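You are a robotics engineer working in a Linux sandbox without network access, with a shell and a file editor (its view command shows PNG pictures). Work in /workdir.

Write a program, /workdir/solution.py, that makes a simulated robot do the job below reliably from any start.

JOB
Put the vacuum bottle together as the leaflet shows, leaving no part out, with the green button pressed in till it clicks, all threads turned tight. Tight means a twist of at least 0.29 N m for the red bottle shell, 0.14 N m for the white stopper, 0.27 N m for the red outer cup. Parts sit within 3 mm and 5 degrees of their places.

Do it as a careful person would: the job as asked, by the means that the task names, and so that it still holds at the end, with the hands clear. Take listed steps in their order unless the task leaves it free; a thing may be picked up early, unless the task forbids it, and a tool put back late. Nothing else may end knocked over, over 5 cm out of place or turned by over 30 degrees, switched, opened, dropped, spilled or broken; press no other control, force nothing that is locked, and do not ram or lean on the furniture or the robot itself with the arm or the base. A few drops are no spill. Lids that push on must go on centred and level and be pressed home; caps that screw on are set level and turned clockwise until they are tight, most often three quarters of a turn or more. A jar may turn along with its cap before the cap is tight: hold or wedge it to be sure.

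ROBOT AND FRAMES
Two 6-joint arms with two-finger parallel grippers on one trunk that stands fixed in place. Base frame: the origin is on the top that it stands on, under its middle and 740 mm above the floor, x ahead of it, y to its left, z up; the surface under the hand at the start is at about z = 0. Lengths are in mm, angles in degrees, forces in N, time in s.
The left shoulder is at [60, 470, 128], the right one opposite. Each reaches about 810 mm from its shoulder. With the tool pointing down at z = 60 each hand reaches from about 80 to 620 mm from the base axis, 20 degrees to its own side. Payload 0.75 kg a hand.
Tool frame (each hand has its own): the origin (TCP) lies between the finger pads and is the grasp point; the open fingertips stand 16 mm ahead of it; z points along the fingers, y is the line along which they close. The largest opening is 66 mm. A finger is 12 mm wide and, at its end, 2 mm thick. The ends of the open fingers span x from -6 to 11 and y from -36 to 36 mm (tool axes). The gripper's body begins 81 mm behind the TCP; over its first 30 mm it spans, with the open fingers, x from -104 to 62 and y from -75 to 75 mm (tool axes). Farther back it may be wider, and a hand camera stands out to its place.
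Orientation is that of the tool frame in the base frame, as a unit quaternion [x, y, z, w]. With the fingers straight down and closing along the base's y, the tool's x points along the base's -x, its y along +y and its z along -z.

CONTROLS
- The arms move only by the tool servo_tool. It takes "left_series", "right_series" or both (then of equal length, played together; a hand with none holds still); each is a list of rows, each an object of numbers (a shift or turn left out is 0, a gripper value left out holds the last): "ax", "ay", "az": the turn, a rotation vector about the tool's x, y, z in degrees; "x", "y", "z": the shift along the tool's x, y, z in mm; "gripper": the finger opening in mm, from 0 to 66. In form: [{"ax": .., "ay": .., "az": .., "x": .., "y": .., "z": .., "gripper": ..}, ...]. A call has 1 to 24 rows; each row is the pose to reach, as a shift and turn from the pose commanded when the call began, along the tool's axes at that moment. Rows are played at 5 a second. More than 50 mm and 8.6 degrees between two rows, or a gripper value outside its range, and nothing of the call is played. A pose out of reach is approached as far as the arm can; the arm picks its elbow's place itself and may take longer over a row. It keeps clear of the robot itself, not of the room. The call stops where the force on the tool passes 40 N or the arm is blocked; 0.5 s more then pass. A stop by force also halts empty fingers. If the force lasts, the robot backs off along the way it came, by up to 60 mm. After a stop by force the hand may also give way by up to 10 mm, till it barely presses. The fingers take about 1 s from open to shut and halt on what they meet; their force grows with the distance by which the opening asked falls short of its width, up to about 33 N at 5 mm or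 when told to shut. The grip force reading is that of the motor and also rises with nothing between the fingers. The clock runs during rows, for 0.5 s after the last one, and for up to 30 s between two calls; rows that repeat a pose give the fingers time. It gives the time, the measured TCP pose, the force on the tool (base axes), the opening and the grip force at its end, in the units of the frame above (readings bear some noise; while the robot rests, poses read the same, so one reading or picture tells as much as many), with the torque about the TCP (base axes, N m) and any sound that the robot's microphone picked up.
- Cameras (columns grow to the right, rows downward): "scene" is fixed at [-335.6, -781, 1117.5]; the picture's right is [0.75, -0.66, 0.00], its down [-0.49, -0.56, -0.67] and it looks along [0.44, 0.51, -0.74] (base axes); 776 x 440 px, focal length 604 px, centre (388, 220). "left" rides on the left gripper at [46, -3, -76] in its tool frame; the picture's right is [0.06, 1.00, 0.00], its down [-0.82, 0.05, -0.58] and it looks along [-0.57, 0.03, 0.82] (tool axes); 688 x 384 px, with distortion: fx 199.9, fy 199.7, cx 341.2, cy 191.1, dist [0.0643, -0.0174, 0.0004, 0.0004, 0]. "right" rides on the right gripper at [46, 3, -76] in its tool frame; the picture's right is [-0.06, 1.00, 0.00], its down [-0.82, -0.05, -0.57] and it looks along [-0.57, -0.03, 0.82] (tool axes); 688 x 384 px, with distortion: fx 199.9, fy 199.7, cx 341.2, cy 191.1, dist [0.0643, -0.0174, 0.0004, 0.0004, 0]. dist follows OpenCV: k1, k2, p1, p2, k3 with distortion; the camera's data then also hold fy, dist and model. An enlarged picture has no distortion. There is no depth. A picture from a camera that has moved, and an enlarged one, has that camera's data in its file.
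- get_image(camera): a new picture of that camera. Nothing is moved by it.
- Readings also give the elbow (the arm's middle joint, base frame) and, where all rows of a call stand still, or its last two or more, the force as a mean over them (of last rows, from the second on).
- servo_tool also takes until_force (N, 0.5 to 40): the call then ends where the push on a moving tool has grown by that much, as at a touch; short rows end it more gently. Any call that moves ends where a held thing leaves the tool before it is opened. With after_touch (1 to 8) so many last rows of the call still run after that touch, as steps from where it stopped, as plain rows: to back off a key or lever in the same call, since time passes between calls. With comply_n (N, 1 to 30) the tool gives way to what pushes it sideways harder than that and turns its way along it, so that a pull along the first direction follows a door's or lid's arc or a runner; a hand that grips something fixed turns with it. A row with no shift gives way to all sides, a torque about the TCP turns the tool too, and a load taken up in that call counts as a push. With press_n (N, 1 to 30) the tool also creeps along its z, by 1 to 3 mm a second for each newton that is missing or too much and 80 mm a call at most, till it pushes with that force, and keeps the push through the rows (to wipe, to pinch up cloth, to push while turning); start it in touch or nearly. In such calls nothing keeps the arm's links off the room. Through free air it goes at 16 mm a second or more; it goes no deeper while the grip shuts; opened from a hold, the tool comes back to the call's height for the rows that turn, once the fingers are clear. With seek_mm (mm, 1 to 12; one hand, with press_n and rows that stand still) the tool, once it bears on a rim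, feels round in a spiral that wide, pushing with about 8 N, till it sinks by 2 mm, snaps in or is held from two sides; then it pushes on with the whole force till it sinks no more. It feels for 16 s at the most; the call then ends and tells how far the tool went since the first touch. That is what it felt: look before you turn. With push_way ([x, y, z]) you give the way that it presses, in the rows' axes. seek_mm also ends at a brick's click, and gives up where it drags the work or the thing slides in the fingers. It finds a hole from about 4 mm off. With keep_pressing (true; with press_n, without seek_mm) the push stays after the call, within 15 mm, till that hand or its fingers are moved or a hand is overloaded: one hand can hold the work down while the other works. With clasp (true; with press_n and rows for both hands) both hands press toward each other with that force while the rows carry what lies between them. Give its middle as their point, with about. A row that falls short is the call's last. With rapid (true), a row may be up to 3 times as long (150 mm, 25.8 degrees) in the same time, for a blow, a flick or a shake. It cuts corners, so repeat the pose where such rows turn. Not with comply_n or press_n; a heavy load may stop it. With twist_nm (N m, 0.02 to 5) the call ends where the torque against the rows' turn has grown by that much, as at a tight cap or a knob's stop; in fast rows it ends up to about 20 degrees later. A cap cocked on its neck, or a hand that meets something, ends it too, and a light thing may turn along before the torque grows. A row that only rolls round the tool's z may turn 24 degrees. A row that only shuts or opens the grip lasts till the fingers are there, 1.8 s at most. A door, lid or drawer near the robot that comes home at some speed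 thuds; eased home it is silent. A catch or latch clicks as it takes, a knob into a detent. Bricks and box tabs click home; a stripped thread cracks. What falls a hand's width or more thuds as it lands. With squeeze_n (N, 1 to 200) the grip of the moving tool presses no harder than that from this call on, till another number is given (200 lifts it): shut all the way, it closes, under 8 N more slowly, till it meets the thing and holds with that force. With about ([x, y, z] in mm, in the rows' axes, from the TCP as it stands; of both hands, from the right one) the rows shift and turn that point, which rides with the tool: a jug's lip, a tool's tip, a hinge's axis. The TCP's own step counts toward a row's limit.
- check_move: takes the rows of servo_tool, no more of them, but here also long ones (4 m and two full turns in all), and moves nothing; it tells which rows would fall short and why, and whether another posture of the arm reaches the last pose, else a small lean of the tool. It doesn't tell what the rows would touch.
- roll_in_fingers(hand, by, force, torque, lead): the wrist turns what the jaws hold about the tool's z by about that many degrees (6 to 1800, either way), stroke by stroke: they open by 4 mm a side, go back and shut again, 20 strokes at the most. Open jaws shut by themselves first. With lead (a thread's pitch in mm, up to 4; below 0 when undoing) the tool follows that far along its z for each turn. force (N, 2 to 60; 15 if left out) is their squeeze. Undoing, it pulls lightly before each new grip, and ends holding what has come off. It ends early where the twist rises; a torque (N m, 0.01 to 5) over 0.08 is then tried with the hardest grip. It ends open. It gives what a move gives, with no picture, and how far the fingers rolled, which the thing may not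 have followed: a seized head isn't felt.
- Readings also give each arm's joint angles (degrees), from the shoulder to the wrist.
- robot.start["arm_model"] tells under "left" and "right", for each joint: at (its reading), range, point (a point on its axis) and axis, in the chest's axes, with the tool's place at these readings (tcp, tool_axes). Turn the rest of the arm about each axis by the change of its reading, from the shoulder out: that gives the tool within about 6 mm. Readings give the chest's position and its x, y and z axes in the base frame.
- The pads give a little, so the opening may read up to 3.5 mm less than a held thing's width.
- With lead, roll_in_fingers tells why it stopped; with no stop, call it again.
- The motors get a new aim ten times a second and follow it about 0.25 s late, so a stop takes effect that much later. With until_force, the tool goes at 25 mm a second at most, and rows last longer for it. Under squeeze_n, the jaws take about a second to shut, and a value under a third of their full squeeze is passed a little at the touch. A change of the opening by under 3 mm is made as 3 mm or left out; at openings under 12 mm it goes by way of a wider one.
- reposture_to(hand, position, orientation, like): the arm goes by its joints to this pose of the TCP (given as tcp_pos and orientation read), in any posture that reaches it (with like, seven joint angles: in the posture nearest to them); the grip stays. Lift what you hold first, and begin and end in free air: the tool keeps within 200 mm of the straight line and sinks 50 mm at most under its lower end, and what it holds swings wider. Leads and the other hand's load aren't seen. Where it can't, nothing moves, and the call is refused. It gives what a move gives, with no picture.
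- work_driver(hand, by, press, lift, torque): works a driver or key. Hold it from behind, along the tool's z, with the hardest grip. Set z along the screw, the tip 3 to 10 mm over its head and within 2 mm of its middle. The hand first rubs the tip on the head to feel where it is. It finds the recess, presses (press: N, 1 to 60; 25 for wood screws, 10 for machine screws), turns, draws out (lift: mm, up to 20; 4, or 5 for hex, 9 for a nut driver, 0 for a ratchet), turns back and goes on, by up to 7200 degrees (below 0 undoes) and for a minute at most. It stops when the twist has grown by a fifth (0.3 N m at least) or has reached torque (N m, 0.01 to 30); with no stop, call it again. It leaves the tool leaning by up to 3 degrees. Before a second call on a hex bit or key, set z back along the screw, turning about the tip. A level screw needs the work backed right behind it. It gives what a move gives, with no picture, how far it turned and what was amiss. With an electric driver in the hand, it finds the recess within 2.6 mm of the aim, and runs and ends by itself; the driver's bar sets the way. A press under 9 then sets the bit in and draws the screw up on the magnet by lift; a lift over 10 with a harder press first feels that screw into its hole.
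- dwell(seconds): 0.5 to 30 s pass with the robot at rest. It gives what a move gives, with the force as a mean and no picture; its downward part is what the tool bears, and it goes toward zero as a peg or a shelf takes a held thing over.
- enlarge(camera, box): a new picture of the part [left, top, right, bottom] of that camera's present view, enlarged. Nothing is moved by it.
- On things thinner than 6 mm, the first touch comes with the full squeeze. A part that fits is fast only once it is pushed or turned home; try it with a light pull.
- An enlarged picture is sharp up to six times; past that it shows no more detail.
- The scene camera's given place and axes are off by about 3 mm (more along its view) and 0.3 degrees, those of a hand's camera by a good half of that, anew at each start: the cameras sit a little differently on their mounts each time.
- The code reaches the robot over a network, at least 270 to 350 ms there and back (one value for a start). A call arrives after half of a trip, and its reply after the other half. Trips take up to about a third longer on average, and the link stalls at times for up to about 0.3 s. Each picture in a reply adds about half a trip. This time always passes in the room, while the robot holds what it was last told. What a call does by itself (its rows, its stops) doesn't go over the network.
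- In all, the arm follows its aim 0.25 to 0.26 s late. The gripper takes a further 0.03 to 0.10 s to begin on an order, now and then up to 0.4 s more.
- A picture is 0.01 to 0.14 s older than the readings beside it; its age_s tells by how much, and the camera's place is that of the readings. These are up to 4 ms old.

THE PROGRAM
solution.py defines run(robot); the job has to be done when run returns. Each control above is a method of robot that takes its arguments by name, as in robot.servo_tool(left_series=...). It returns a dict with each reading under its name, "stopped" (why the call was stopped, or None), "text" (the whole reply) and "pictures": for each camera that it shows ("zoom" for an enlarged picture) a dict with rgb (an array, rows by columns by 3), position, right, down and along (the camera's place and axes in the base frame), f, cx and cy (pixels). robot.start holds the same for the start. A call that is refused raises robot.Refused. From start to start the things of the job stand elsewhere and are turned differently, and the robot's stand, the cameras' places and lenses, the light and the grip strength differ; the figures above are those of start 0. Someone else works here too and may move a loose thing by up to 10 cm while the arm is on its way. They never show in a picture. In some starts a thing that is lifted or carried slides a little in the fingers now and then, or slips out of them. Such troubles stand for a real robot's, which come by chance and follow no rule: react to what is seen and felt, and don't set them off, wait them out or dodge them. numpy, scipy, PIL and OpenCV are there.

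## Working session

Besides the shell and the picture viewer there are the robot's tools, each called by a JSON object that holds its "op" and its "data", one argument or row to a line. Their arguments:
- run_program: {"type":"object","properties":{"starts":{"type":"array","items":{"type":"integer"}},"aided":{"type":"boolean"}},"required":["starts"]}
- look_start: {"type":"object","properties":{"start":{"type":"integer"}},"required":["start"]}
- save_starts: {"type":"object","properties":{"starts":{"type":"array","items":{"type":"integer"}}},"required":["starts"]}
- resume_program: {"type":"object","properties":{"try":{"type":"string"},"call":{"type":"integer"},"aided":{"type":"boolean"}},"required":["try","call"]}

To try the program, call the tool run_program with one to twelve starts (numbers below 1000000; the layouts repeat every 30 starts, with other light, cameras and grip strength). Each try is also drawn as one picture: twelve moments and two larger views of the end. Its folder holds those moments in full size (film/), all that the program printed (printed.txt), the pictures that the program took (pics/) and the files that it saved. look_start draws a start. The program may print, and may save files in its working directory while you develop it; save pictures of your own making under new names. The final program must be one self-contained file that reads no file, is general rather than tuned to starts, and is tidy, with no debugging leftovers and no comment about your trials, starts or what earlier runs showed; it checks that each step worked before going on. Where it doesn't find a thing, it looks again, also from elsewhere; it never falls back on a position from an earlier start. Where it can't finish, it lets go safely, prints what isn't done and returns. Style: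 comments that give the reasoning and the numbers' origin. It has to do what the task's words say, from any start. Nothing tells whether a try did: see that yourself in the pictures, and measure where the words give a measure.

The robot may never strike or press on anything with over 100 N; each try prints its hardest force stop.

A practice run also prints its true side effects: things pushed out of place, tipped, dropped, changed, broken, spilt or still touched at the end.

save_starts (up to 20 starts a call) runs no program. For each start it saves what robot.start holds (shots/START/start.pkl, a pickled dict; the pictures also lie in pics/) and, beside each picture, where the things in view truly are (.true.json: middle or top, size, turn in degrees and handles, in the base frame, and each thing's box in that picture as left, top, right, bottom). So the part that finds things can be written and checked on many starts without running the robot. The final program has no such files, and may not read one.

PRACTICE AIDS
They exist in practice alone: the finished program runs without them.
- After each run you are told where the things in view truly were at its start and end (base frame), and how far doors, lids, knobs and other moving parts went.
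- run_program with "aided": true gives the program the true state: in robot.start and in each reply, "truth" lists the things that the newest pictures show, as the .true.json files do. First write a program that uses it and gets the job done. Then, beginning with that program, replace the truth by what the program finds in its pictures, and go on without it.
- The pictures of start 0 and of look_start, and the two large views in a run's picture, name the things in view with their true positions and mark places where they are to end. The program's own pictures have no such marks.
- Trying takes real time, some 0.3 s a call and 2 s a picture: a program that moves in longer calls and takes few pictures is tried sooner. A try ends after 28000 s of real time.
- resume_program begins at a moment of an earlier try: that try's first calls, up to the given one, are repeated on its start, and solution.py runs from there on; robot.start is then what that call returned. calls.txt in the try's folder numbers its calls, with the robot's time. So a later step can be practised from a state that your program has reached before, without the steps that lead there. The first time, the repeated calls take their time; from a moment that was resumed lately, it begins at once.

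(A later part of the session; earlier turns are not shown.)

```bash
cd /workdir && cat src/60_motion.py src/65_plan.py
```

```text
# ---------------------------------------------------------------------------------------------
# Moving the arms. Goals are true poses; the believed joint errors and the friction are made up for.

class Arms:
    # Each joint is a spring with friction: it sags under a part of the hand's weight, and it only
    # moves once its command leads it by some play, which grows with that weight's lever.
    STIFFNESS = np.array([200, 240, 190, 95, 95, 12]) * 1e3  # N mm per radian
    SAGGING_WEIGHT = np.array([0, 10, 6, 5, 5, 0])  # N
    RUBBING_WEIGHT = np.array([0, 6.5, 5.7, 3, 3, 0])  # N
    IDLE_PLAY = np.array([0.25, 0.02, 0.02, 0.11, 0.11, 0.21]) * DEG
    ROW_SHIFT, ROW_TURN, ROWS = 36, 7 * DEG, 24  # within what servo_tool allows

    def __init__(self, robot, belief):
        self.robot, self.belief = robot, belief
        self.reply = robot.start
        self.aim = dict(belief.joints)  # the last command
        self.adrift = set(SIDES)  # the arms whose last command is known to half a degree only
        self.bias = {side: np.zeros(6) for side in SIDES}  # the sag beyond what is foreseen
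        self.sounds = []

    def call(self, control, **arguments):
        reply = getattr(self.robot, control)(**arguments)
        if control != 'enlarge':
            self.reply = reply
            self.belief.read(reply)
            self.sounds.append(str(reply.get('heard')))
        return reply

    def anchor(self, side):
        """Rows count from the last command, which is unknown at first and after a stop: this gives
        an absolute one."""
        self.aim[side] = self.belief.joints[side] + self.friction(side, self.belief.joints[side])[0]
        pose = tool_pose(side, self.aim[side])
        vector = cv2.Rodrigues(pose[:3, :3])[0].ravel()
        quaternion = np.r_[unit(vector) * np.sin(length(vector) / 2), np.cos(length(vector) / 2)]
        try:
            self.call('reposture_to', hand=side, position=pose[:3, 3].tolist(), orientation=quaternion.tolist(),
                      like=self.reply[side + '_joint angles'])
        except self.robot.Refused:
            return  # the bias takes up the difference
        self.adrift.discard(side)
        self.bias[side] = np.zeros(6)

    def friction(self, side, joints):
        """The middle and the half width of the range in which a command may lead the joints at rest."""
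        lever = joint_twists(side, joints, carry(tool_pose(side, joints), -120 * EZ))[2] / self.STIFFNESS
        return lever * self.SAGGING_WEIGHT, self.IDLE_PLAY + abs(lever) * self.RUBBING_WEIGHT

    def between(self, side, start, end, pace=1.0):
        """Evenly spaced joint angles after start and up to end, close enough to be rows."""
        for count in itertools.count(1):
            steps = np.linspace(start, end, count + 1)
            poses = [tool_pose(side, joints) for joints in steps]
            twists = np.array([twist_between(a, b) for a, b in zip(poses, poses[1:])])
            if (length(twists[:, :3]).max() <= pace * self.ROW_SHIFT and abs(end - start).max() <= count * 10 * DEG
                    and length(twists[:, 3:]).max() <= pace * self.ROW_TURN):
                return list(steps[1:])

    def send(self, side, aims, opening=None, **options):
        """Commands joint angles, one row each. Returns why the robot stopped short, or None."""
        aims = [step for a, b in zip([self.aim[side]] + aims, aims) for step in self.between(side, a, b, 1.15)]
        size = -(-len(aims) // -(-len(aims) // (self.ROWS - 3)))
        for first in range(0, len(aims), size):
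            back = inverse(tool_pose(side, self.aim[side]))
            rows = []
            for self.aim[side] in aims[first:first + size]:
                twist = twist_between(np.eye(4), back @ tool_pose(side, self.aim[side])) / np.repeat([1, DEG], 3)
                rows.append(dict(zip(('x', 'y', 'z', 'ax', 'ay', 'az'), twist.tolist())))
                if opening is not None:
                    rows[-1]['gripper'] = float(opening)
            stopped = self.call('servo_tool', **{side + '_series': rows}, **options)['stopped']
            if stopped:
                self.aim[side] = self.belief.joints[side]  # as the robot does after a stop
                self.adrift.add(side)
                return stopped
        return None

    def follow(self, side, path, push=0, learn=True, **options):
        """Takes an arm through true joint angles, with a downward push in N at each of them."""
        error, last = self.belief.joint_error(side), self.belief.joints[side]
        start, lead, aims = last, np.zeros(6), []
        for joints, force in zip(path, np.broadcast_to(push, len(path))):
            goal = joints - error
            moving = abs(goal - last) > 0.1 * DEG
            lead, last = np.where(moving, np.sign(goal - last), lead), np.where(moving, goal, last)
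            give = -force * joint_twists(side, joints, carry(tool_pose(side, joints), PAD))[2] / self.STIFFNESS
            lead = np.where(abs(give) > 0.1 * DEG, np.sign(give), lead)
            sag, play = self.friction(side, joints)
            aims.append(goal + sag + self.bias[side] + lead * play + give)
        stopped = self.send(side, aims + aims[-1:], **options)
        if learn and not stopped:  # what is left of a short move in free air shows an unforeseen sag
            miss = goal - self.belief.joints[side]
            telling = (lead != 0) & (abs(goal - start).max() < 12 * DEG)
            share = np.where(abs(miss) > 0.3 * DEG, 0.6, 0.25)  # less than that is mostly scatter
            self.bias[side] = np.clip(self.bias[side] + share * miss * telling, -0.9 * DEG, 0.9 * DEG)
        return stopped

    def travel(self, side, stations, pace=1.0, **options):
        if side in self.adrift:
            self.anchor(side)
        stations = [self.belief.true_joints(side)] + list(stations)
        path = [step for a, b in zip(stations, stations[1:]) for step in self.between(side, a, b, pace)]
        self.bias[side] = self.bias[side] / 2
        if self.follow(side, path, **options):
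            raise Setback('the arm was stopped on its way')

    def straight(self, side, goal, step=12, start=None):
        """The joint angles along a straight line of the fingertips."""
        start = self.belief.locate(side) if start is None else start
        twist = twist_between(start, goal, FINGERTIP)
        count = int(max(length(twist[:3]) / step, length(twist[3:]) / (4 * DEG))) + 1
        path = [joints_for(side, twisted(start, twist * (i + 1) / count, FINGERTIP)) for i in range(count)]
        if min(map(leeway, path)) < -5 * DEG:
            raise Setback('the hand cannot reach that far')
        return path

    def line(self, side, goal, step=12, **options):
        if self.follow(side, self.straight(side, goal, step), **options):
            raise Setback('the hand was stopped')

    def settle(self, side, goal, point=FINGERTIP, tolerance=0.8, slack=1.5):
        """Brings a point of the hand to its goal in free air, to within a tolerance sideways and a
        slack in height. The big joints stick and slip by a millimetre's worth, so the last bit is
        left to the wrist."""
        for _ in range(5):
            joints, pose = self.belief.true_joints(side), self.belief.locate(side)
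            miss = twist_between(pose, goal, point)
            if length(miss[:2]) < tolerance and abs(miss[2]) < slack and length(miss[3:]) < 1 * DEG:
                break
            change = joints_for(side, goal) - joints
            if abs(change).max() > 2 * DEG:
                self.line(side, goal, 6)
                continue
            rows = joint_twists(side, joints, carry(pose, point))
            rows, miss = (a / np.array([[0.3, 0.3, slack / 2, 0.5 * DEG, 0.5 * DEG, 1 * DEG]]).T
                          for a in (rows, miss[:, None]))
            options = []  # as few joints as will do: each that moves may miss by a tenth of a degree
            for used in itertools.product((0, 1), repeat=6):
                change = np.linalg.lstsq(rows * used, miss, rcond=None)[0]
                if (abs(change[:, 0]) > 0.1 * DEG).sum() == sum(used):
                    scatter = ((rows * used * 0.13 * DEG) ** 2).sum()
                    options.append((((rows @ change - miss) ** 2).sum() + scatter, change[:, 0]))
            change = min(options, key=lambda option: option[0])[1]
            if not change.any():
                break
            self.follow(side, [joints + change])

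    def grip(self, side, *openings):
        """Moves the fingers alone, a row for each opening; they need two more rows to get there."""
        rows = [{'gripper': float(np.clip(width, 0, FULL_OPENING))} for width in openings + openings[-1:] * 2]
        if self.call('servo_tool', **{side + '_series': rows})['stopped']:
            self.aim[side] = self.belief.joints[side]
            self.adrift.add(side)
            self.call('servo_tool', **{side + '_series': rows[-3:]})
        return self.belief.opening[side]

    def twist(self, side):
        """The torque in N m against a clockwise turn of the hand."""
        return -tool_pose(side, self.belief.joints[side])[:3, 2] @ self.reply[side + '_wrist_torque']
# ---------------------------------------------------------------------------------------------
# Choosing grasps and ways.

class Grip:
    """Where the fingers close on a part: the width there, and the band of heights they may use.

    They close on the part's axis, or on an upright line at some offset from it.
    """

    def __init__(self, width, low, high, offset=(0, 0), soft=False):
        self.width, self.low, self.high, self.offset = width, low, high, offset
        self.opening = min(FULL_OPENING, width + 16)
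        self.shut = width - (3.5 if soft else 9)  # rubber is only dented, so that it stays round

    def pose(self, lean, reverse=False):
        """The hand in the part's frame, leaning about its closing line, as far down as the band allows."""
        # The more the fingers cross the axis, the farther they reach past it, where they are wider.
        depth = 3 + np.clip(self.width / 2 - 5, 0, 8) * np.sin(lean) ** 2
        hand = turn(EY * (np.pi + lean)) @ turn(EZ * np.pi * reverse) @ shift((-PAD[0], 0, depth - FINGERTIP[2]))
        corners = np.array([(x + flare * back, 0, 16 - back) for x, flare in ((-1, -0.36), (8.1, 0.2))
                            for back in (0, depth)])
        heights = carry(hand, corners)[:, 2]
        if abs(lean) < 100 * DEG:
            height = min(self.low - heights.min(), self.high - 1)
        else:  # from the underside of a part that stands on its head
            height = max(self.high - 1.5 - heights.max(), self.low + 1)
        return shift((*self.offset, height)) @ hand


GRIPS = {
    'cushion': Grip(58, 14, 24, soft=True),
    'liner': Grip(32.8, 126.5, 143),
    'gasket': Grip(4.1, 5, 11, (0, 19)),
    'shell': Grip(49.8, 139, 160),
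    'bumper': Grip(4, 20, 30, (0, 46)),
    'ring': Grip(34, 1.5, 7, (44, 0)),
    'strainer': Grip(32, 35.5, 43),
    'stopper': Grip(40, 6, 27),
    'button': Grip(18, 6.5, 13),
    'inner cup': Grip(48, 16, 42),
    'outer cup': Grip(59, 24, 62),
}
ALL_ROUND = np.arange(0, 360, 15) * DEG
FOLDED = [(-35, 120, 85), (-55, 125, 90), (-10, 100, 85)]  # shoulder, elbow, pitch: the fingers pass over all parts
BACK_OFF = 45  # the hand waits this far back from a grasp
GROUND = [(Shape(box((-900, 900), (-1200, 1200), (-50, 0)), step=900), np.eye(4))]


def pressing_pose(point, lean):
    """The hand in a part's frame with the lowest spot of its fingertips on a point."""
    return shift(point) @ turn(EY * (np.pi + lean)) @ shift(4.5 * np.sign(lean) * EX - FINGERTIP)


def strain(joints):
    """How awkward a posture is: a stretched elbow or wrist makes small moves coarse."""
    if leeway(joints) < 0:
        return np.inf
    return (3 * max(0, 1 - (joints[2] - LOWEST[2]) / (35 * DEG)) ** 2
            + 3 * max(0, 1 - leeway(joints) / (15 * DEG)) ** 2 + 0.2 * joints[3] ** 2 + 0.1 * joints[5] ** 2)


class Planner:
    def __init__(self, belief):
        self.belief = belief
        self.random = np.random.default_rng(0)

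    def obstacles(self, side, without=(), with_other_arm=True):
        """All but the table and the board."""
        board = self.belief.locate('board')
        pieces = [(shape, board) for shape in (LEAFLET, CLOTH, WALL)] + [(MAST, np.eye(4))]
        pieces += self.belief.body_pieces(['board', *without])
        pieces += self.belief.robot_pieces(other(side))[:None if with_other_arm else 1]
        return pieces

    def floor(self):
        return GROUND + [(BOARD, self.belief.locate('board'))]

    def gap(self, side, joints, opening, pieces, load=None):
        """The least distance of an arm, and of the points it carries, from the pieces and its own pedestal."""
        arm = arm_pieces(side, joints, opening)
        points = skin_of(arm[1:])
        if load is not None:
            points = np.r_[points, carry(arm[2][1], load)]
        return min(clearance(np.r_[skin_of(arm[:1]), points], pieces),
                   clearance(points, [(PEDESTAL, shift(SHOULDER[side]))]))

    def station_cost(self, side, poses, opening, name, part_pose):
        """The cost of a hand's standing at a part (the first pose) and coming by the other poses."""
        postures = [joints_for(side, pose) for pose in poses]
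        hand = hand_pieces(poses[0], opening)
        if (clearance(skin_of(hand[1:]), self.floor()) < 0.3 or clearance(skin_of(hand[:1]), self.floor()) < 8
                or clearance(skin_of(hand[:1]), [(PARTS[name], part_pose)]) < 5):
            return np.inf
        on_stack = self.belief.stack()
        placing = length(part_pose[:2, 3] - self.belief.locate('foot')[:2, 3]) < 5
        pieces = self.obstacles(side, [name] + (on_stack if placing else []), False)
        gap = min(self.gap(side, joints, opening, pieces) for joints in postures)
        if placing:
            stack = [(PARTS[n], self.belief.locate(n)) for n in on_stack if n != name]
            if clearance(skin_of(hand[1:]), stack) < 0.3:
                return np.inf
            gap = min(gap, clearance(skin_of(hand[:1]), stack))
        return np.inf if gap < 2 else 30 / gap - 0.4

    def best_station(self, side, name, base, opening, part_pose, rise):
        """The cheapest way to turn a grasp about the axis of a part that is at part_pose and is
        lifted or lowered by rise: (cost, hand in the part's frame)."""
        options = []
        for azimuth in [0] if name == 'ring' else ALL_ROUND:
            grasp = turn(EZ * azimuth) @ base
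            pose = part_pose @ grasp
            poses = [pose, pose @ shift(-EZ * BACK_OFF), shift(EZ * rise) @ pose]
            postures = np.array([joints_for(side, p) for p in poses])
            if np.ptp(postures, axis=0).max() < 70 * DEG:
                # A closing line that is not level would put one finger under the part.
                options.append((max(map(strain, postures)) + 20 * pose[2, 1] ** 2, grasp, poses))
        best = (np.inf, None)
        for cost, grasp, poses in sorted(options, key=lambda option: option[0]):
            if cost >= best[0]:
                break
            cost += self.station_cost(side, poses, opening, name, part_pose)
            if cost < best[0]:
                best = (cost, grasp)
        return best

    def stations(self, name, opening, pose, rise):
        """best_station() as a function of the way to take a part: (side, lean, reverse)."""
        return functools.cache(lambda side, lean, reverse: self.best_station(
            side, name, GRIPS[name].pose(lean * DEG, reverse), opening, pose, rise))

    def cheapest(self, name, take, put, inverted=False):
        """The best way to take a part at one of two stations and put it at the other: (cost, side, grasp)."""
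        best = (np.inf, None, None)
        leans = [sign * lean for lean in ((135, 120) if inverted else range(0, 91, 15)) for sign in (1, -1)]
        for lean, side, reverse in itertools.product(dict.fromkeys(leans), SIDES, {False, any(GRIPS[name].offset)}):
            cost = 0 if inverted else (lean / 30) ** 2
            for station in (take, put):
                if cost < best[0]:
                    cost += station(side, lean, reverse)[0]
            if cost < best[0]:
                best = (cost, side, take(side, lean, reverse)[1])
        return best

    def resting_places(self, name):
        """Free places on the board to set a part down and take it anew: upright first, then lying."""
        board, part = self.belief.locate('board'), PARTS[name]
        others = self.belief.body_pieces(['board', name]) + [(NESTS, board)]
        spots = carry(board, floor_grid((-140, -360), (100, 361), 40).reshape(-1, 3) + EZ * BOARD_TOP)
        room = np.array([clearance(spot + np.outer([5, 40], EZ), others) - part.radius for spot in spots]).clip(None, 45)
        wanted = (self.belief.centre(name) + 2 * self.belief.centre('foot')) / 3
        chosen = []
        for spot in spots[np.argsort(length(spots - wanted) - 5 * room)]:
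            if len(chosen) < 6 and all(length(spot - taken) > 75 for taken in chosen):
                chosen.append(spot)
        for group in rests(name)[:2]:
            places = [shift(spot) @ pose for spot in chosen for pose in group[::2]]
            yield [place for place in places if clearance(carry(place, part.skin), others) > 12]

    def aside(self, side):
        """The resting posture in which an arm hides the least of the board from the scene camera."""
        into = inverse(self.belief.locate('scene camera'))
        spots = carry(into @ self.belief.locate('board'), floor_grid((-220, -450), (200, 451), 30).reshape(-1, 3))
        pieces, options = self.obstacles(side, with_other_arm=False), []
        for yaw, (shoulder, elbow, pitch) in itertools.product(
                (-5, 10, 25) if side == 'left' else (-30, -55, -80, -105, -130), FOLDED):
            joints = np.array([yaw, shoulder, elbow, 0, pitch, 0]) * DEG
            arm = [(shape, into @ pose) for shape, pose in arm_pieces(side, joints, FULL_OPENING)]
            if self.gap(side, joints, FULL_OPENING, pieces) > 35 and clearance(np.zeros((1, 3)), arm) > 60:
                options.append((1 - unhidden(spots, arm).mean() + 0.03 * abs(joints[0]), joints))
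        return min(options, key=lambda option: option[0])[1]

    def route(self, side, goal, opening, held=None):
        """Stations in joint space that lead to the goal with room to spare."""
        start = self.belief.true_joints(side)
        pieces = self.obstacles(side, [held]) + self.floor()
        load = carry(self.belief.relative(held, side), PARTS[held].skin[::3]) if held else None
        ends = [(carry(tool_pose(side, joints), FINGERTIP), self.gap(side, joints, opening, pieces, load))
                for joints in (start, goal)]
        known = {}

        def free(a, b):
            key = (a.tobytes(), b.tobytes())
            if key not in known:
                count = int(abs(b - a) @ [550, 550, 450, 250, 300, 110] / 35) + 2
                known[key] = all(roomy(joints) for joints in self.random.permutation(np.linspace(a, b, count + 1)[1:]))
            return known[key]

        def roomy(joints):  # 25 mm, but near the ends no more than they have
            tip = carry(tool_pose(side, joints), FINGERTIP)
            needed = min([25] + [gap - 1.5 + 0.1 * length(tip - end) for end, gap in ends])
            return self.gap(side, joints, opening, pieces, load) > needed

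        def drawn_in(joints, angle):
            return np.clip(joints + angle * DEG * np.array([0, -1, 0.3, 0, 0.7, 0]), LOWEST, HIGHEST)

        # While a part is missing it may stand anywhere, so only the high ways are taken.
        lifts = (0, 12, 25, 45) if all(map(self.belief.knows, PARTS)) else (25, 45)
        lifts = sorted(itertools.product(lifts, repeat=2), key=sum)
        tries = [[drawn_in(start, a), drawn_in(goal, b)] for a, b in lifts]
        for _ in range(60):
            a, b = lifts[self.random.integers(len(lifts))]
            middle = drawn_in((start + goal) / 2 + self.random.normal(size=6) * 25 * DEG, 35)
            tries.append([drawn_in(start, a), middle, drawn_in(goal, b)])
        for stations in tries:
            stations = [start] + stations + [goal]
            legs = [(a, b) for a, b in zip(stations, stations[1:]) if length(a - b) > 1e-6]
            if all(free(a, b) for a, b in legs):
                return [b for _, b in legs] or [goal]
        return None
```

```bash
cd /workdir && cat src/68_search.py src/70_eyes.py
```

```text
# ---------------------------------------------------------------------------------------------
# Finding things whose place is unknown: colour proposes, and a fit of the edges decides.

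TABLE_LOW, TABLE_HIGH = np.array([-400, -660]), np.array([330, 590])  # in the board's frame


def floor_grid(low, high, step):
    xs, ys = (np.arange(a, b, step) for a, b in zip(low, high))
    return np.stack(np.meshgrid(xs, ys, [0.], indexing='ij'), -1)[:, :, 0]


def white_balance(view, pose):
    """The gain that makes the brown in front of the robot, which is the board, look like WOOD."""
    pixels = view.project(carry(inverse(pose), floor_grid((180, -500), (540, 550), 6))).reshape(-1, 2)
    colours = view.rgb[view.cells(pixels[view.contains(pixels)])].astype(float)
    brown = colours[(unit(colours) @ unit(WOOD) > np.cos(6.5 * DEG)) & (length(colours) > 50)]
    return WOOD / np.median(brown, 0) if len(brown) > 50 else np.ones(3)


def board_place(view, pose):
    """Where a rectangle of the board's size covers the most wood and the least table."""
    grid = floor_grid((0, -800), (750, 900), 5) + EZ * BOARD_TOP
    cover = cv2.blur(view.evidence('wood', view.project(carry(inverse(pose), grid))),
                     (2 * BOARD_HALF[::-1] // 5).tolist(), borderType=cv2.BORDER_CONSTANT)
    return grid[np.unravel_index(cover.argmax(), cover.shape)] * [1, 1, 0]


def at_rest(name, tilt, heading=0):
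    """A part's pose on the level z = 0, tilted toward a heading, with its centre over the origin."""
    part = PARTS[name]
    pose = turn(EZ * heading) @ turn(EY * tilt) @ shift(-part.centre)
    return shift(-EZ * carry(pose, part.skin)[:, 2].min()) @ pose


def rests(name):
    """The ways in which a part can lie still, in groups of equal height."""
    if name == 'ring':
        return [[at_rest(name, 0, heading) for heading in ALL_ROUND]]
    groups = [[at_rest(name, 0)]]
    if name != 'foot':
        groups.append([at_rest(name, np.pi / 2, heading) for heading in ALL_ROUND])
    if name not in ('foot', 'gasket', 'bumper'):  # these rings are the same either way up
        groups.append([at_rest(name, np.pi)])
    return groups


class Sighting:
    """A part fitted to a view, from a guess of how it rests."""

    def __init__(self, search, name, guess, doubt):
        view, part = search.view, search.parts[name]
        self.name, self.part, self.guess, self.doubt = name, part, guess, doubt
        rotation = np.kron(np.eye(2), search.into[:3, :3])
        self.match = match = Match(view, lambda pose: [(part, pose)], part.centre, search.into @ guess,
                                   rotation @ doubt @ rotation.T, search.screens)
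        self.likely, self.merit = False, -np.inf
        if match.quality < 0.4 or match.share < 0.6:
            return
        self.pose = inverse(search.into) @ match.pose
        self.points = silhouette(view, part, match.pose)[0]
        pixels = view.project(self.points)
        self.tint = search.evidence(name, pixels).sum() / (len(pixels) + 3)
        # A fit to a piece of something larger has more of the same colour all round it.
        self.halo = view.evidence(part.colour, match.edges.surround(4)).clip(0).mean() * (part.colour != 'mirror')
        self.score = match.quality + 0.4 * self.tint - 0.5 * self.halo
        self.likely = self.tint > 0.1 and self.score > 0.7
        # The light comes from above, so the faces that look up are the bright ones: that tells the
        # closed end of a cup from the open one.
        upward = part.normals(carry(inverse(match.pose), self.points)) @ self.pose[2, :3]
        moments = np.cov(upward, view.log[view.cells(pixels)].mean(1))
        self.shading = moments[0, 1] / np.sqrt((moments[0, 0] + 0.02) * (moments[1, 1] + 0.003))
        standing = guess[2, 2] > 0.7  # as things mostly do; another way of resting has to fit better
        self.merit = match.merit + 4 * np.sqrt(len(match.edges)) * (0.3 * self.shading + 0.15 * standing)

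    def clashes(self, rival):
        """Whether two sightings claim the same room or the same pixels."""
        shared = 1 - unhidden(3 * self.points, [(rival.part, rival.match.pose)]).mean()
        return shared > 0.4 or clearance(carry(self.pose, self.part.skin), [(rival.part, rival.pose)]) < -4


def without_clashes(sightings):
    kept = []
    for sighting in sightings:
        if not any(sighting.clashes(k) or k.clashes(sighting) for k in kept):
            kept.append(sighting)
    return kept


class Search:
    """Looks for parts in one view, among the pixels that nothing known accounts for."""

    def __init__(self, belief, view, without=()):
        self.view, self.board = view, belief.locate('board')
        self.parts = {**PARTS, 'foot': assembly(belief.stack())}
        self.into = inverse(belief.locate(view.camera))
        self.screens = belief.screens(view.camera, without)
        pixels = np.mgrid[2:view.size[1]:4, 2:view.size[0]:4][::-1]
        rays = view.rays(pixels.reshape(2, -1).T)
        board = self.into @ self.board
        points = rays * (board[:3, 3] @ board[:3, 2] / np.minimum(rays @ board[:3, 2], -1e-3))[:, None]
        spots = carry(inverse(board), points)[:, :2]
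        known = [piece for piece in self.screens if piece[0] is not NESTS] + [(LEAFLET, board)]
        fresh = ((spots > TABLE_LOW) & (spots < TABLE_HIGH)).all(1) & unhidden(points, known)
        # The cloth is white with yellow stripes, so only the pale parts are not looked for there.
        self.fresh = [cv2.erode(np.uint8(mask).reshape(pixels.shape[1:]), np.ones((3, 3)))
                      for mask in (fresh & unhidden(points, [(CLOTH, board)]), fresh)]

    def evidence(self, name, pixels):
        colour = self.parts[name].colour
        fresh = self.fresh[colour in ('red', 'orange', 'green', 'dark')]
        cells = tuple(np.minimum(cells // 4, size - 1) for cells, size in zip(self.view.cells(pixels), fresh.shape))
        evidence = self.view.evidence(colour, pixels)
        return np.where(fresh[cells], evidence, np.minimum(evidence, 0))

    def patches(self, name, height, least=0.08):
        """The middles of the best patches of a part's colour, taken to lie at some height."""
        part = self.parts[name]
        grid = carry(self.board, floor_grid(TABLE_LOW, TABLE_HIGH, 4)) + EZ * height
        size = int(part.radius / 2) | 1
        cover = cv2.blur(self.evidence(name, self.view.project(carry(self.into, grid))).clip(0), (size, size))
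        cover = cv2.blur(cover, (size // 2 | 1,) * 2)
        for _ in range(4):
            best = np.unravel_index(cover.argmax(), cover.shape)
            if cover[best] < least:
                return
            yield grid[best]
            cover[length(grid - grid[best]) < 1.2 * part.reach + 10] = 0

    def slide(self, name, pose):
        """Slides a pose over the table to where it covers the most of its colour: (cover, share, pose)."""
        part = self.parts[name]
        points, area = silhouette(self.view, part, self.into @ pose)
        offset, cover = np.zeros(3), 0
        for step in (part.reach / 5, part.reach / 18):
            offsets = offset + floor_grid((-4, -4), (5, 5), 1).reshape(-1, 3) * step
            covers = self.evidence(name, self.view.project(points + (offsets @ self.into[:3, :3].T)[:, None])).sum(1)
            offset, cover = offsets[covers.argmax()], covers.max()
        return cover * area, cover / (len(points) + 1), shift(offset) @ pose

    def bedded(self, name, pose):
        """Sets a pose down along the line of sight, and tells how far from level it may rest."""
        part = self.parts[name]
        low = carry(inverse(self.board) @ pose, part.skin)
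        low = low[low[:, 2] < low[:, 2].min() + 9] * [1, 1, 0] + EZ * (BOARD_TOP + 2)
        inside = (BOARD_HALF - abs(low[:, :2])).min(1)
        uneven = inside.min() < 3 and inside.max() > -10 or NESTS.distance(low).min() < 3
        sight = carry(pose, part.middle) - inverse(self.into)[:3, 3]
        drop = BOARD_TOP if inside.max() < 0 else 2 * (inside.min() < 0)
        tilt = 0.4 if abs(pose[2, 2]) > 0.9 and (not uneven or name == 'liner') else 12 if uneven else 4
        play = 3 + part.reach / 10
        return (shift(sight * drop / abs(sight[2])) @ pose,
                spread((play, play, 3.5 if tilt > 4 else tilt / 4 + 0.4), (tilt, tilt, 10)))

    def on_table(self, name):
        """The likely sightings of a loose part, one for each patch of its colour."""
        found = []
        for group in rests(name):
            for spot in self.patches(name, BOARD_TOP + carry(group[0], self.parts[name].middle)[2]):
                tries = [self.slide(name, shift((*spot[:2], BOARD_TOP)) @ pose) for pose in group]
                for _, share, pose in sorted(tries, key=lambda t: -t[0])[:3]:
                    if share > 0.1:
                        found.append(Sighting(self, name, *self.bedded(name, pose)))
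        return without_clashes(sorted((s for s in found if s.likely), key=lambda s: -s.merit))

    def best(self, names):
        """Sightings that agree with each other, the surest and largest first."""
        found = [sighting for name in names for sighting in self.on_table(name)]
        return without_clashes(sorted(found, key=lambda s: -s.score * s.part.reach ** 0.2))
# ---------------------------------------------------------------------------------------------
# Looking.

class Eyes:
    NUDGED = spread((8, 8, 1), (2, 2, 12))
    SLID = spread(5, (6, 18, 6))  # in the fingers a part turns mostly about their closing line

    def __init__(self, arms, belief):
        self.arms, self.belief = arms, belief
        self.lenses = {camera: View(camera + ' camera', picture)
                       for camera, picture in arms.robot.start['pictures'].items()}
        for lens in self.lenses.values():
            lens.gain = white_balance(lens, belief.locate(lens.camera))

    def picture(self, camera, points=None, magnify=6):
        """A picture without distortion that frames some points of the room, or the whole view."""
        lens = self.lenses[camera]
        middle, half = lens.size / 2, lens.size / 2
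        if points is not None:
            pixels = np.clip(self.pixels(camera, points), 0, lens.size)
            half = half * np.clip(((np.ptp(pixels, axis=0) * 1.1 + 14) / lens.size).max(), 1 / magnify, 1)
            middle = np.clip((pixels.min(0) + pixels.max(0)) / 2, half, lens.size - half)
        frame = np.round(np.r_[middle - half, middle + half]).astype(int).tolist()
        picture = self.arms.call('enlarge', camera=camera, box=frame)['pictures']['zoom']
        if camera in SIDES:
            self.belief.read_camera(camera, picture)
        return View(lens.camera, picture, lens.gain)

    def pixels(self, camera, points):
        lens = self.lenses[camera]
        return lens.project(carry(inverse(self.belief.locate(lens.camera)), points))

    def close_up(self, camera, spot, reach):
        return self.picture(camera, spot + reach * np.r_[np.eye(3), -np.eye(3)])

    def skin(self, *names):
        return skin_of([(PARTS[name], self.belief.locate(name)) for name in names])

    def missing(self):
        return [name for name in PARTS if not self.belief.bodies[name].known]

    def find_board(self):
        """The board is the landmark by which all cameras are set right."""
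        belief, view = self.belief, self.picture('scene')
        belief.put('board', shift(board_place(view, belief.locate(view.camera))), spread((8, 8, 0.3), (0.05, 0.05, 1)))
        if not self.fit(view, 'board'):
            belief.forget('board')
        return belief.knows('board')

    def fit(self, view, name, strictness=0):
        """Takes in the fit of a body if it is good; the liner's and the shell's edges show less well."""
        match = self.belief.match(view, name)
        good = (match.quality > (0.42 if name in ('liner', 'shell') else 0.5) + 0.1 * strictness
                and match.share > 0.12 + 0.2 * strictness and match.surprise < 6)
        if good:
            self.belief.accept(view, name, match)
        return good

    def refit(self, view, name, mover):
        """Tries a fit again on the chance that the mover was nudged, or slid in the fingers."""
        belief, before = self.belief, self.belief.covariance.copy()
        belief.loosen(mover, self.SLID if belief.holder(mover) else self.NUDGED)
        if self.fit(view, name, 1):
            return True
        belief.covariance = before
        return False

    def update(self, view):
        """Fits all that should show in a view, and forgets what is gone. Returns the names of what was seen."""
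        belief = self.belief
        sizes = {}
        for name in filter(belief.knows, PARTS):
            centre = carry(inverse(belief.locate(view.camera)), belief.centre(name))
            size = PARTS[name].reach / length(centre)
            if view.contains(view.project(centre), -view.focal * size):
                sizes[name] = size + (belief.holder(name) is None)  # what stands still sets the camera right first
        names = sorted(sizes, key=sizes.get, reverse=True)
        landmarks = [side for side in SIDES if view.camera == side + ' camera'] + ['board']
        seen = [name for name in landmarks + names if self.fit(view, name)]
        for name in names:
            if name in seen or not belief.knows(name):
                continue
            share, tint = belief.tint(view, name)
            stack = belief.stack()
            mover = 'foot' if name in stack and not set(stack) & set(seen) else name
            if share > 0.3 and belief.bodies[mover].parent != 'foot' and self.refit(view, name, mover):
                seen.append(name)
            elif share > 0.5 and tint < -0.3 and not belief.holder(name) and self.steady(view):
                log('GONE', name, mover, share, tint)
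                belief.forget(mover)
        return seen

    def look(self, camera, points=None, magnify=6):
        self.view = self.picture(camera, points, magnify)
        return self.update(self.view)

    def steady(self, view):
        """Whether the camera's own aim is known well enough to tell where things are."""
        return np.trace(self.belief.doubt(view.camera, 'board')[3:, 3:]) < (1.2 * DEG) ** 2

    def adopt(self, view, sighting):
        log('FOUND', sighting.name, view.camera, sighting.score, sighting.merit)
        self.belief.put(sighting.name, sighting.guess, sighting.doubt)
        self.belief.accept(view, sighting.name, sighting.match)

    def search(self, view, names):
        """Looks for some of the missing parts; each find masks its pixels for the next round."""
        found = []
        while self.steady(view) and set(names) & set(self.missing()):
            sightings = Search(self.belief, view).best([name for name in self.missing() if name in names])
            for sighting in sightings:
                if sighting.name not in found:
                    self.adopt(view, sighting)
                    found.append(sighting.name)
            if not sightings:
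                break
        return found

    def examine(self, camera, name):
        """Tries all the ways in which a loose part may rest against a close-up. Returns whether it was seen."""
        belief, centre = self.belief, self.belief.centre(name)
        if not self.lenses[camera].contains(self.pixels(camera, centre)):
            return False
        view = self.close_up(camera, centre, PARTS[name].reach + 12)
        seen = name in self.update(view)
        if not belief.knows(name):
            return bool(self.search(view, [name]))
        if belief.bodies[name].parent is None and name != 'foot' and self.steady(view):
            search = Search(belief, view, [name])
            present = Sighting(search, name, belief.locate(name), spread(2, 3))
            for rival in search.on_table(name)[:1]:
                change = twist_between(belief.locate(name), rival.pose, PARTS[name].centre)
                differs = length(change[:3]) > 8 or angle_between(rival.pose[:3, 2], belief.locate(name)[:3, 2]) > 20 * DEG
                if not seen or differs and rival.merit > present.merit:
                    self.adopt(view, rival)
                    return True
            if not seen and present.match.share > 0.8 and present.match.quality < 0.45:
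                log('GONE after close-up', name, present.match.quality)
                belief.forget(name)
        return seen

    def scan(self, camera, points=None):
        """Brings the belief up to date in a view, and closes in on each patch that might be a missing part."""
        view = self.picture(camera, points)
        self.update(view)
        for name in self.search(view, PARTS):
            if self.belief.knows(name):
                self.examine(camera, name)
        for name in self.missing() if self.steady(view) else ():
            for spot in itertools.islice(Search(self.belief, view).patches(name, PARTS[name].height / 2, 0.15), 2):
                if name in self.missing():
                    close = self.close_up(camera, spot, 1.3 * PARTS[name].reach + 25)
                    self.update(close)
                    self.search(close, [name])

    def survey(self):
        """Scans the table with the scene camera, in three overlapping tiles."""
        for middle in (0, -300, 300):
            corners = np.array(list(itertools.product((-260, 220), (middle - 190, middle + 190), [30])))
            self.scan('scene', carry(self.belief.locate('board'), corners))

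    def seek_on_stack(self, camera, name, heights):
        """Looks whether a part that left the fingers came to rest on the stack, at one of some heights."""
        belief, seat = self.belief, PARTS[name].seat
        view = self.close_up(camera, carry(belief.locate('foot'), EZ * (seat + (heights[-1] + PARTS[name].height) / 2)),
                             PARTS[name].reach + heights[-1] / 2 + 15)
        self.update(view)
        doubt, best = spread((3, 3, 5), (6, 6, 10)), (0, None)
        for height, heading in itertools.product(heights, ALL_ROUND[::2] if name == 'ring' else [0]):
            pose = shift(EZ * (seat + height)) @ turn(EZ * heading)
            belief.put(name, pose, doubt, 'foot')
            match = belief.match(view, name)
            tint = belief.tint(view, name, match.pose)[1]
            if match.quality > 0.5 and match.share > 0.25 and tint > 0.25 and match.quality + 0.4 * tint > best[0]:
                best = (match.quality + 0.4 * tint, pose)
        log('ON STACK?', name, best[0])
        if best[0]:
            belief.put(name, best[1], doubt, 'foot')
        if not (best[0] and self.fit(view, name)):
            belief.forget(name)
```

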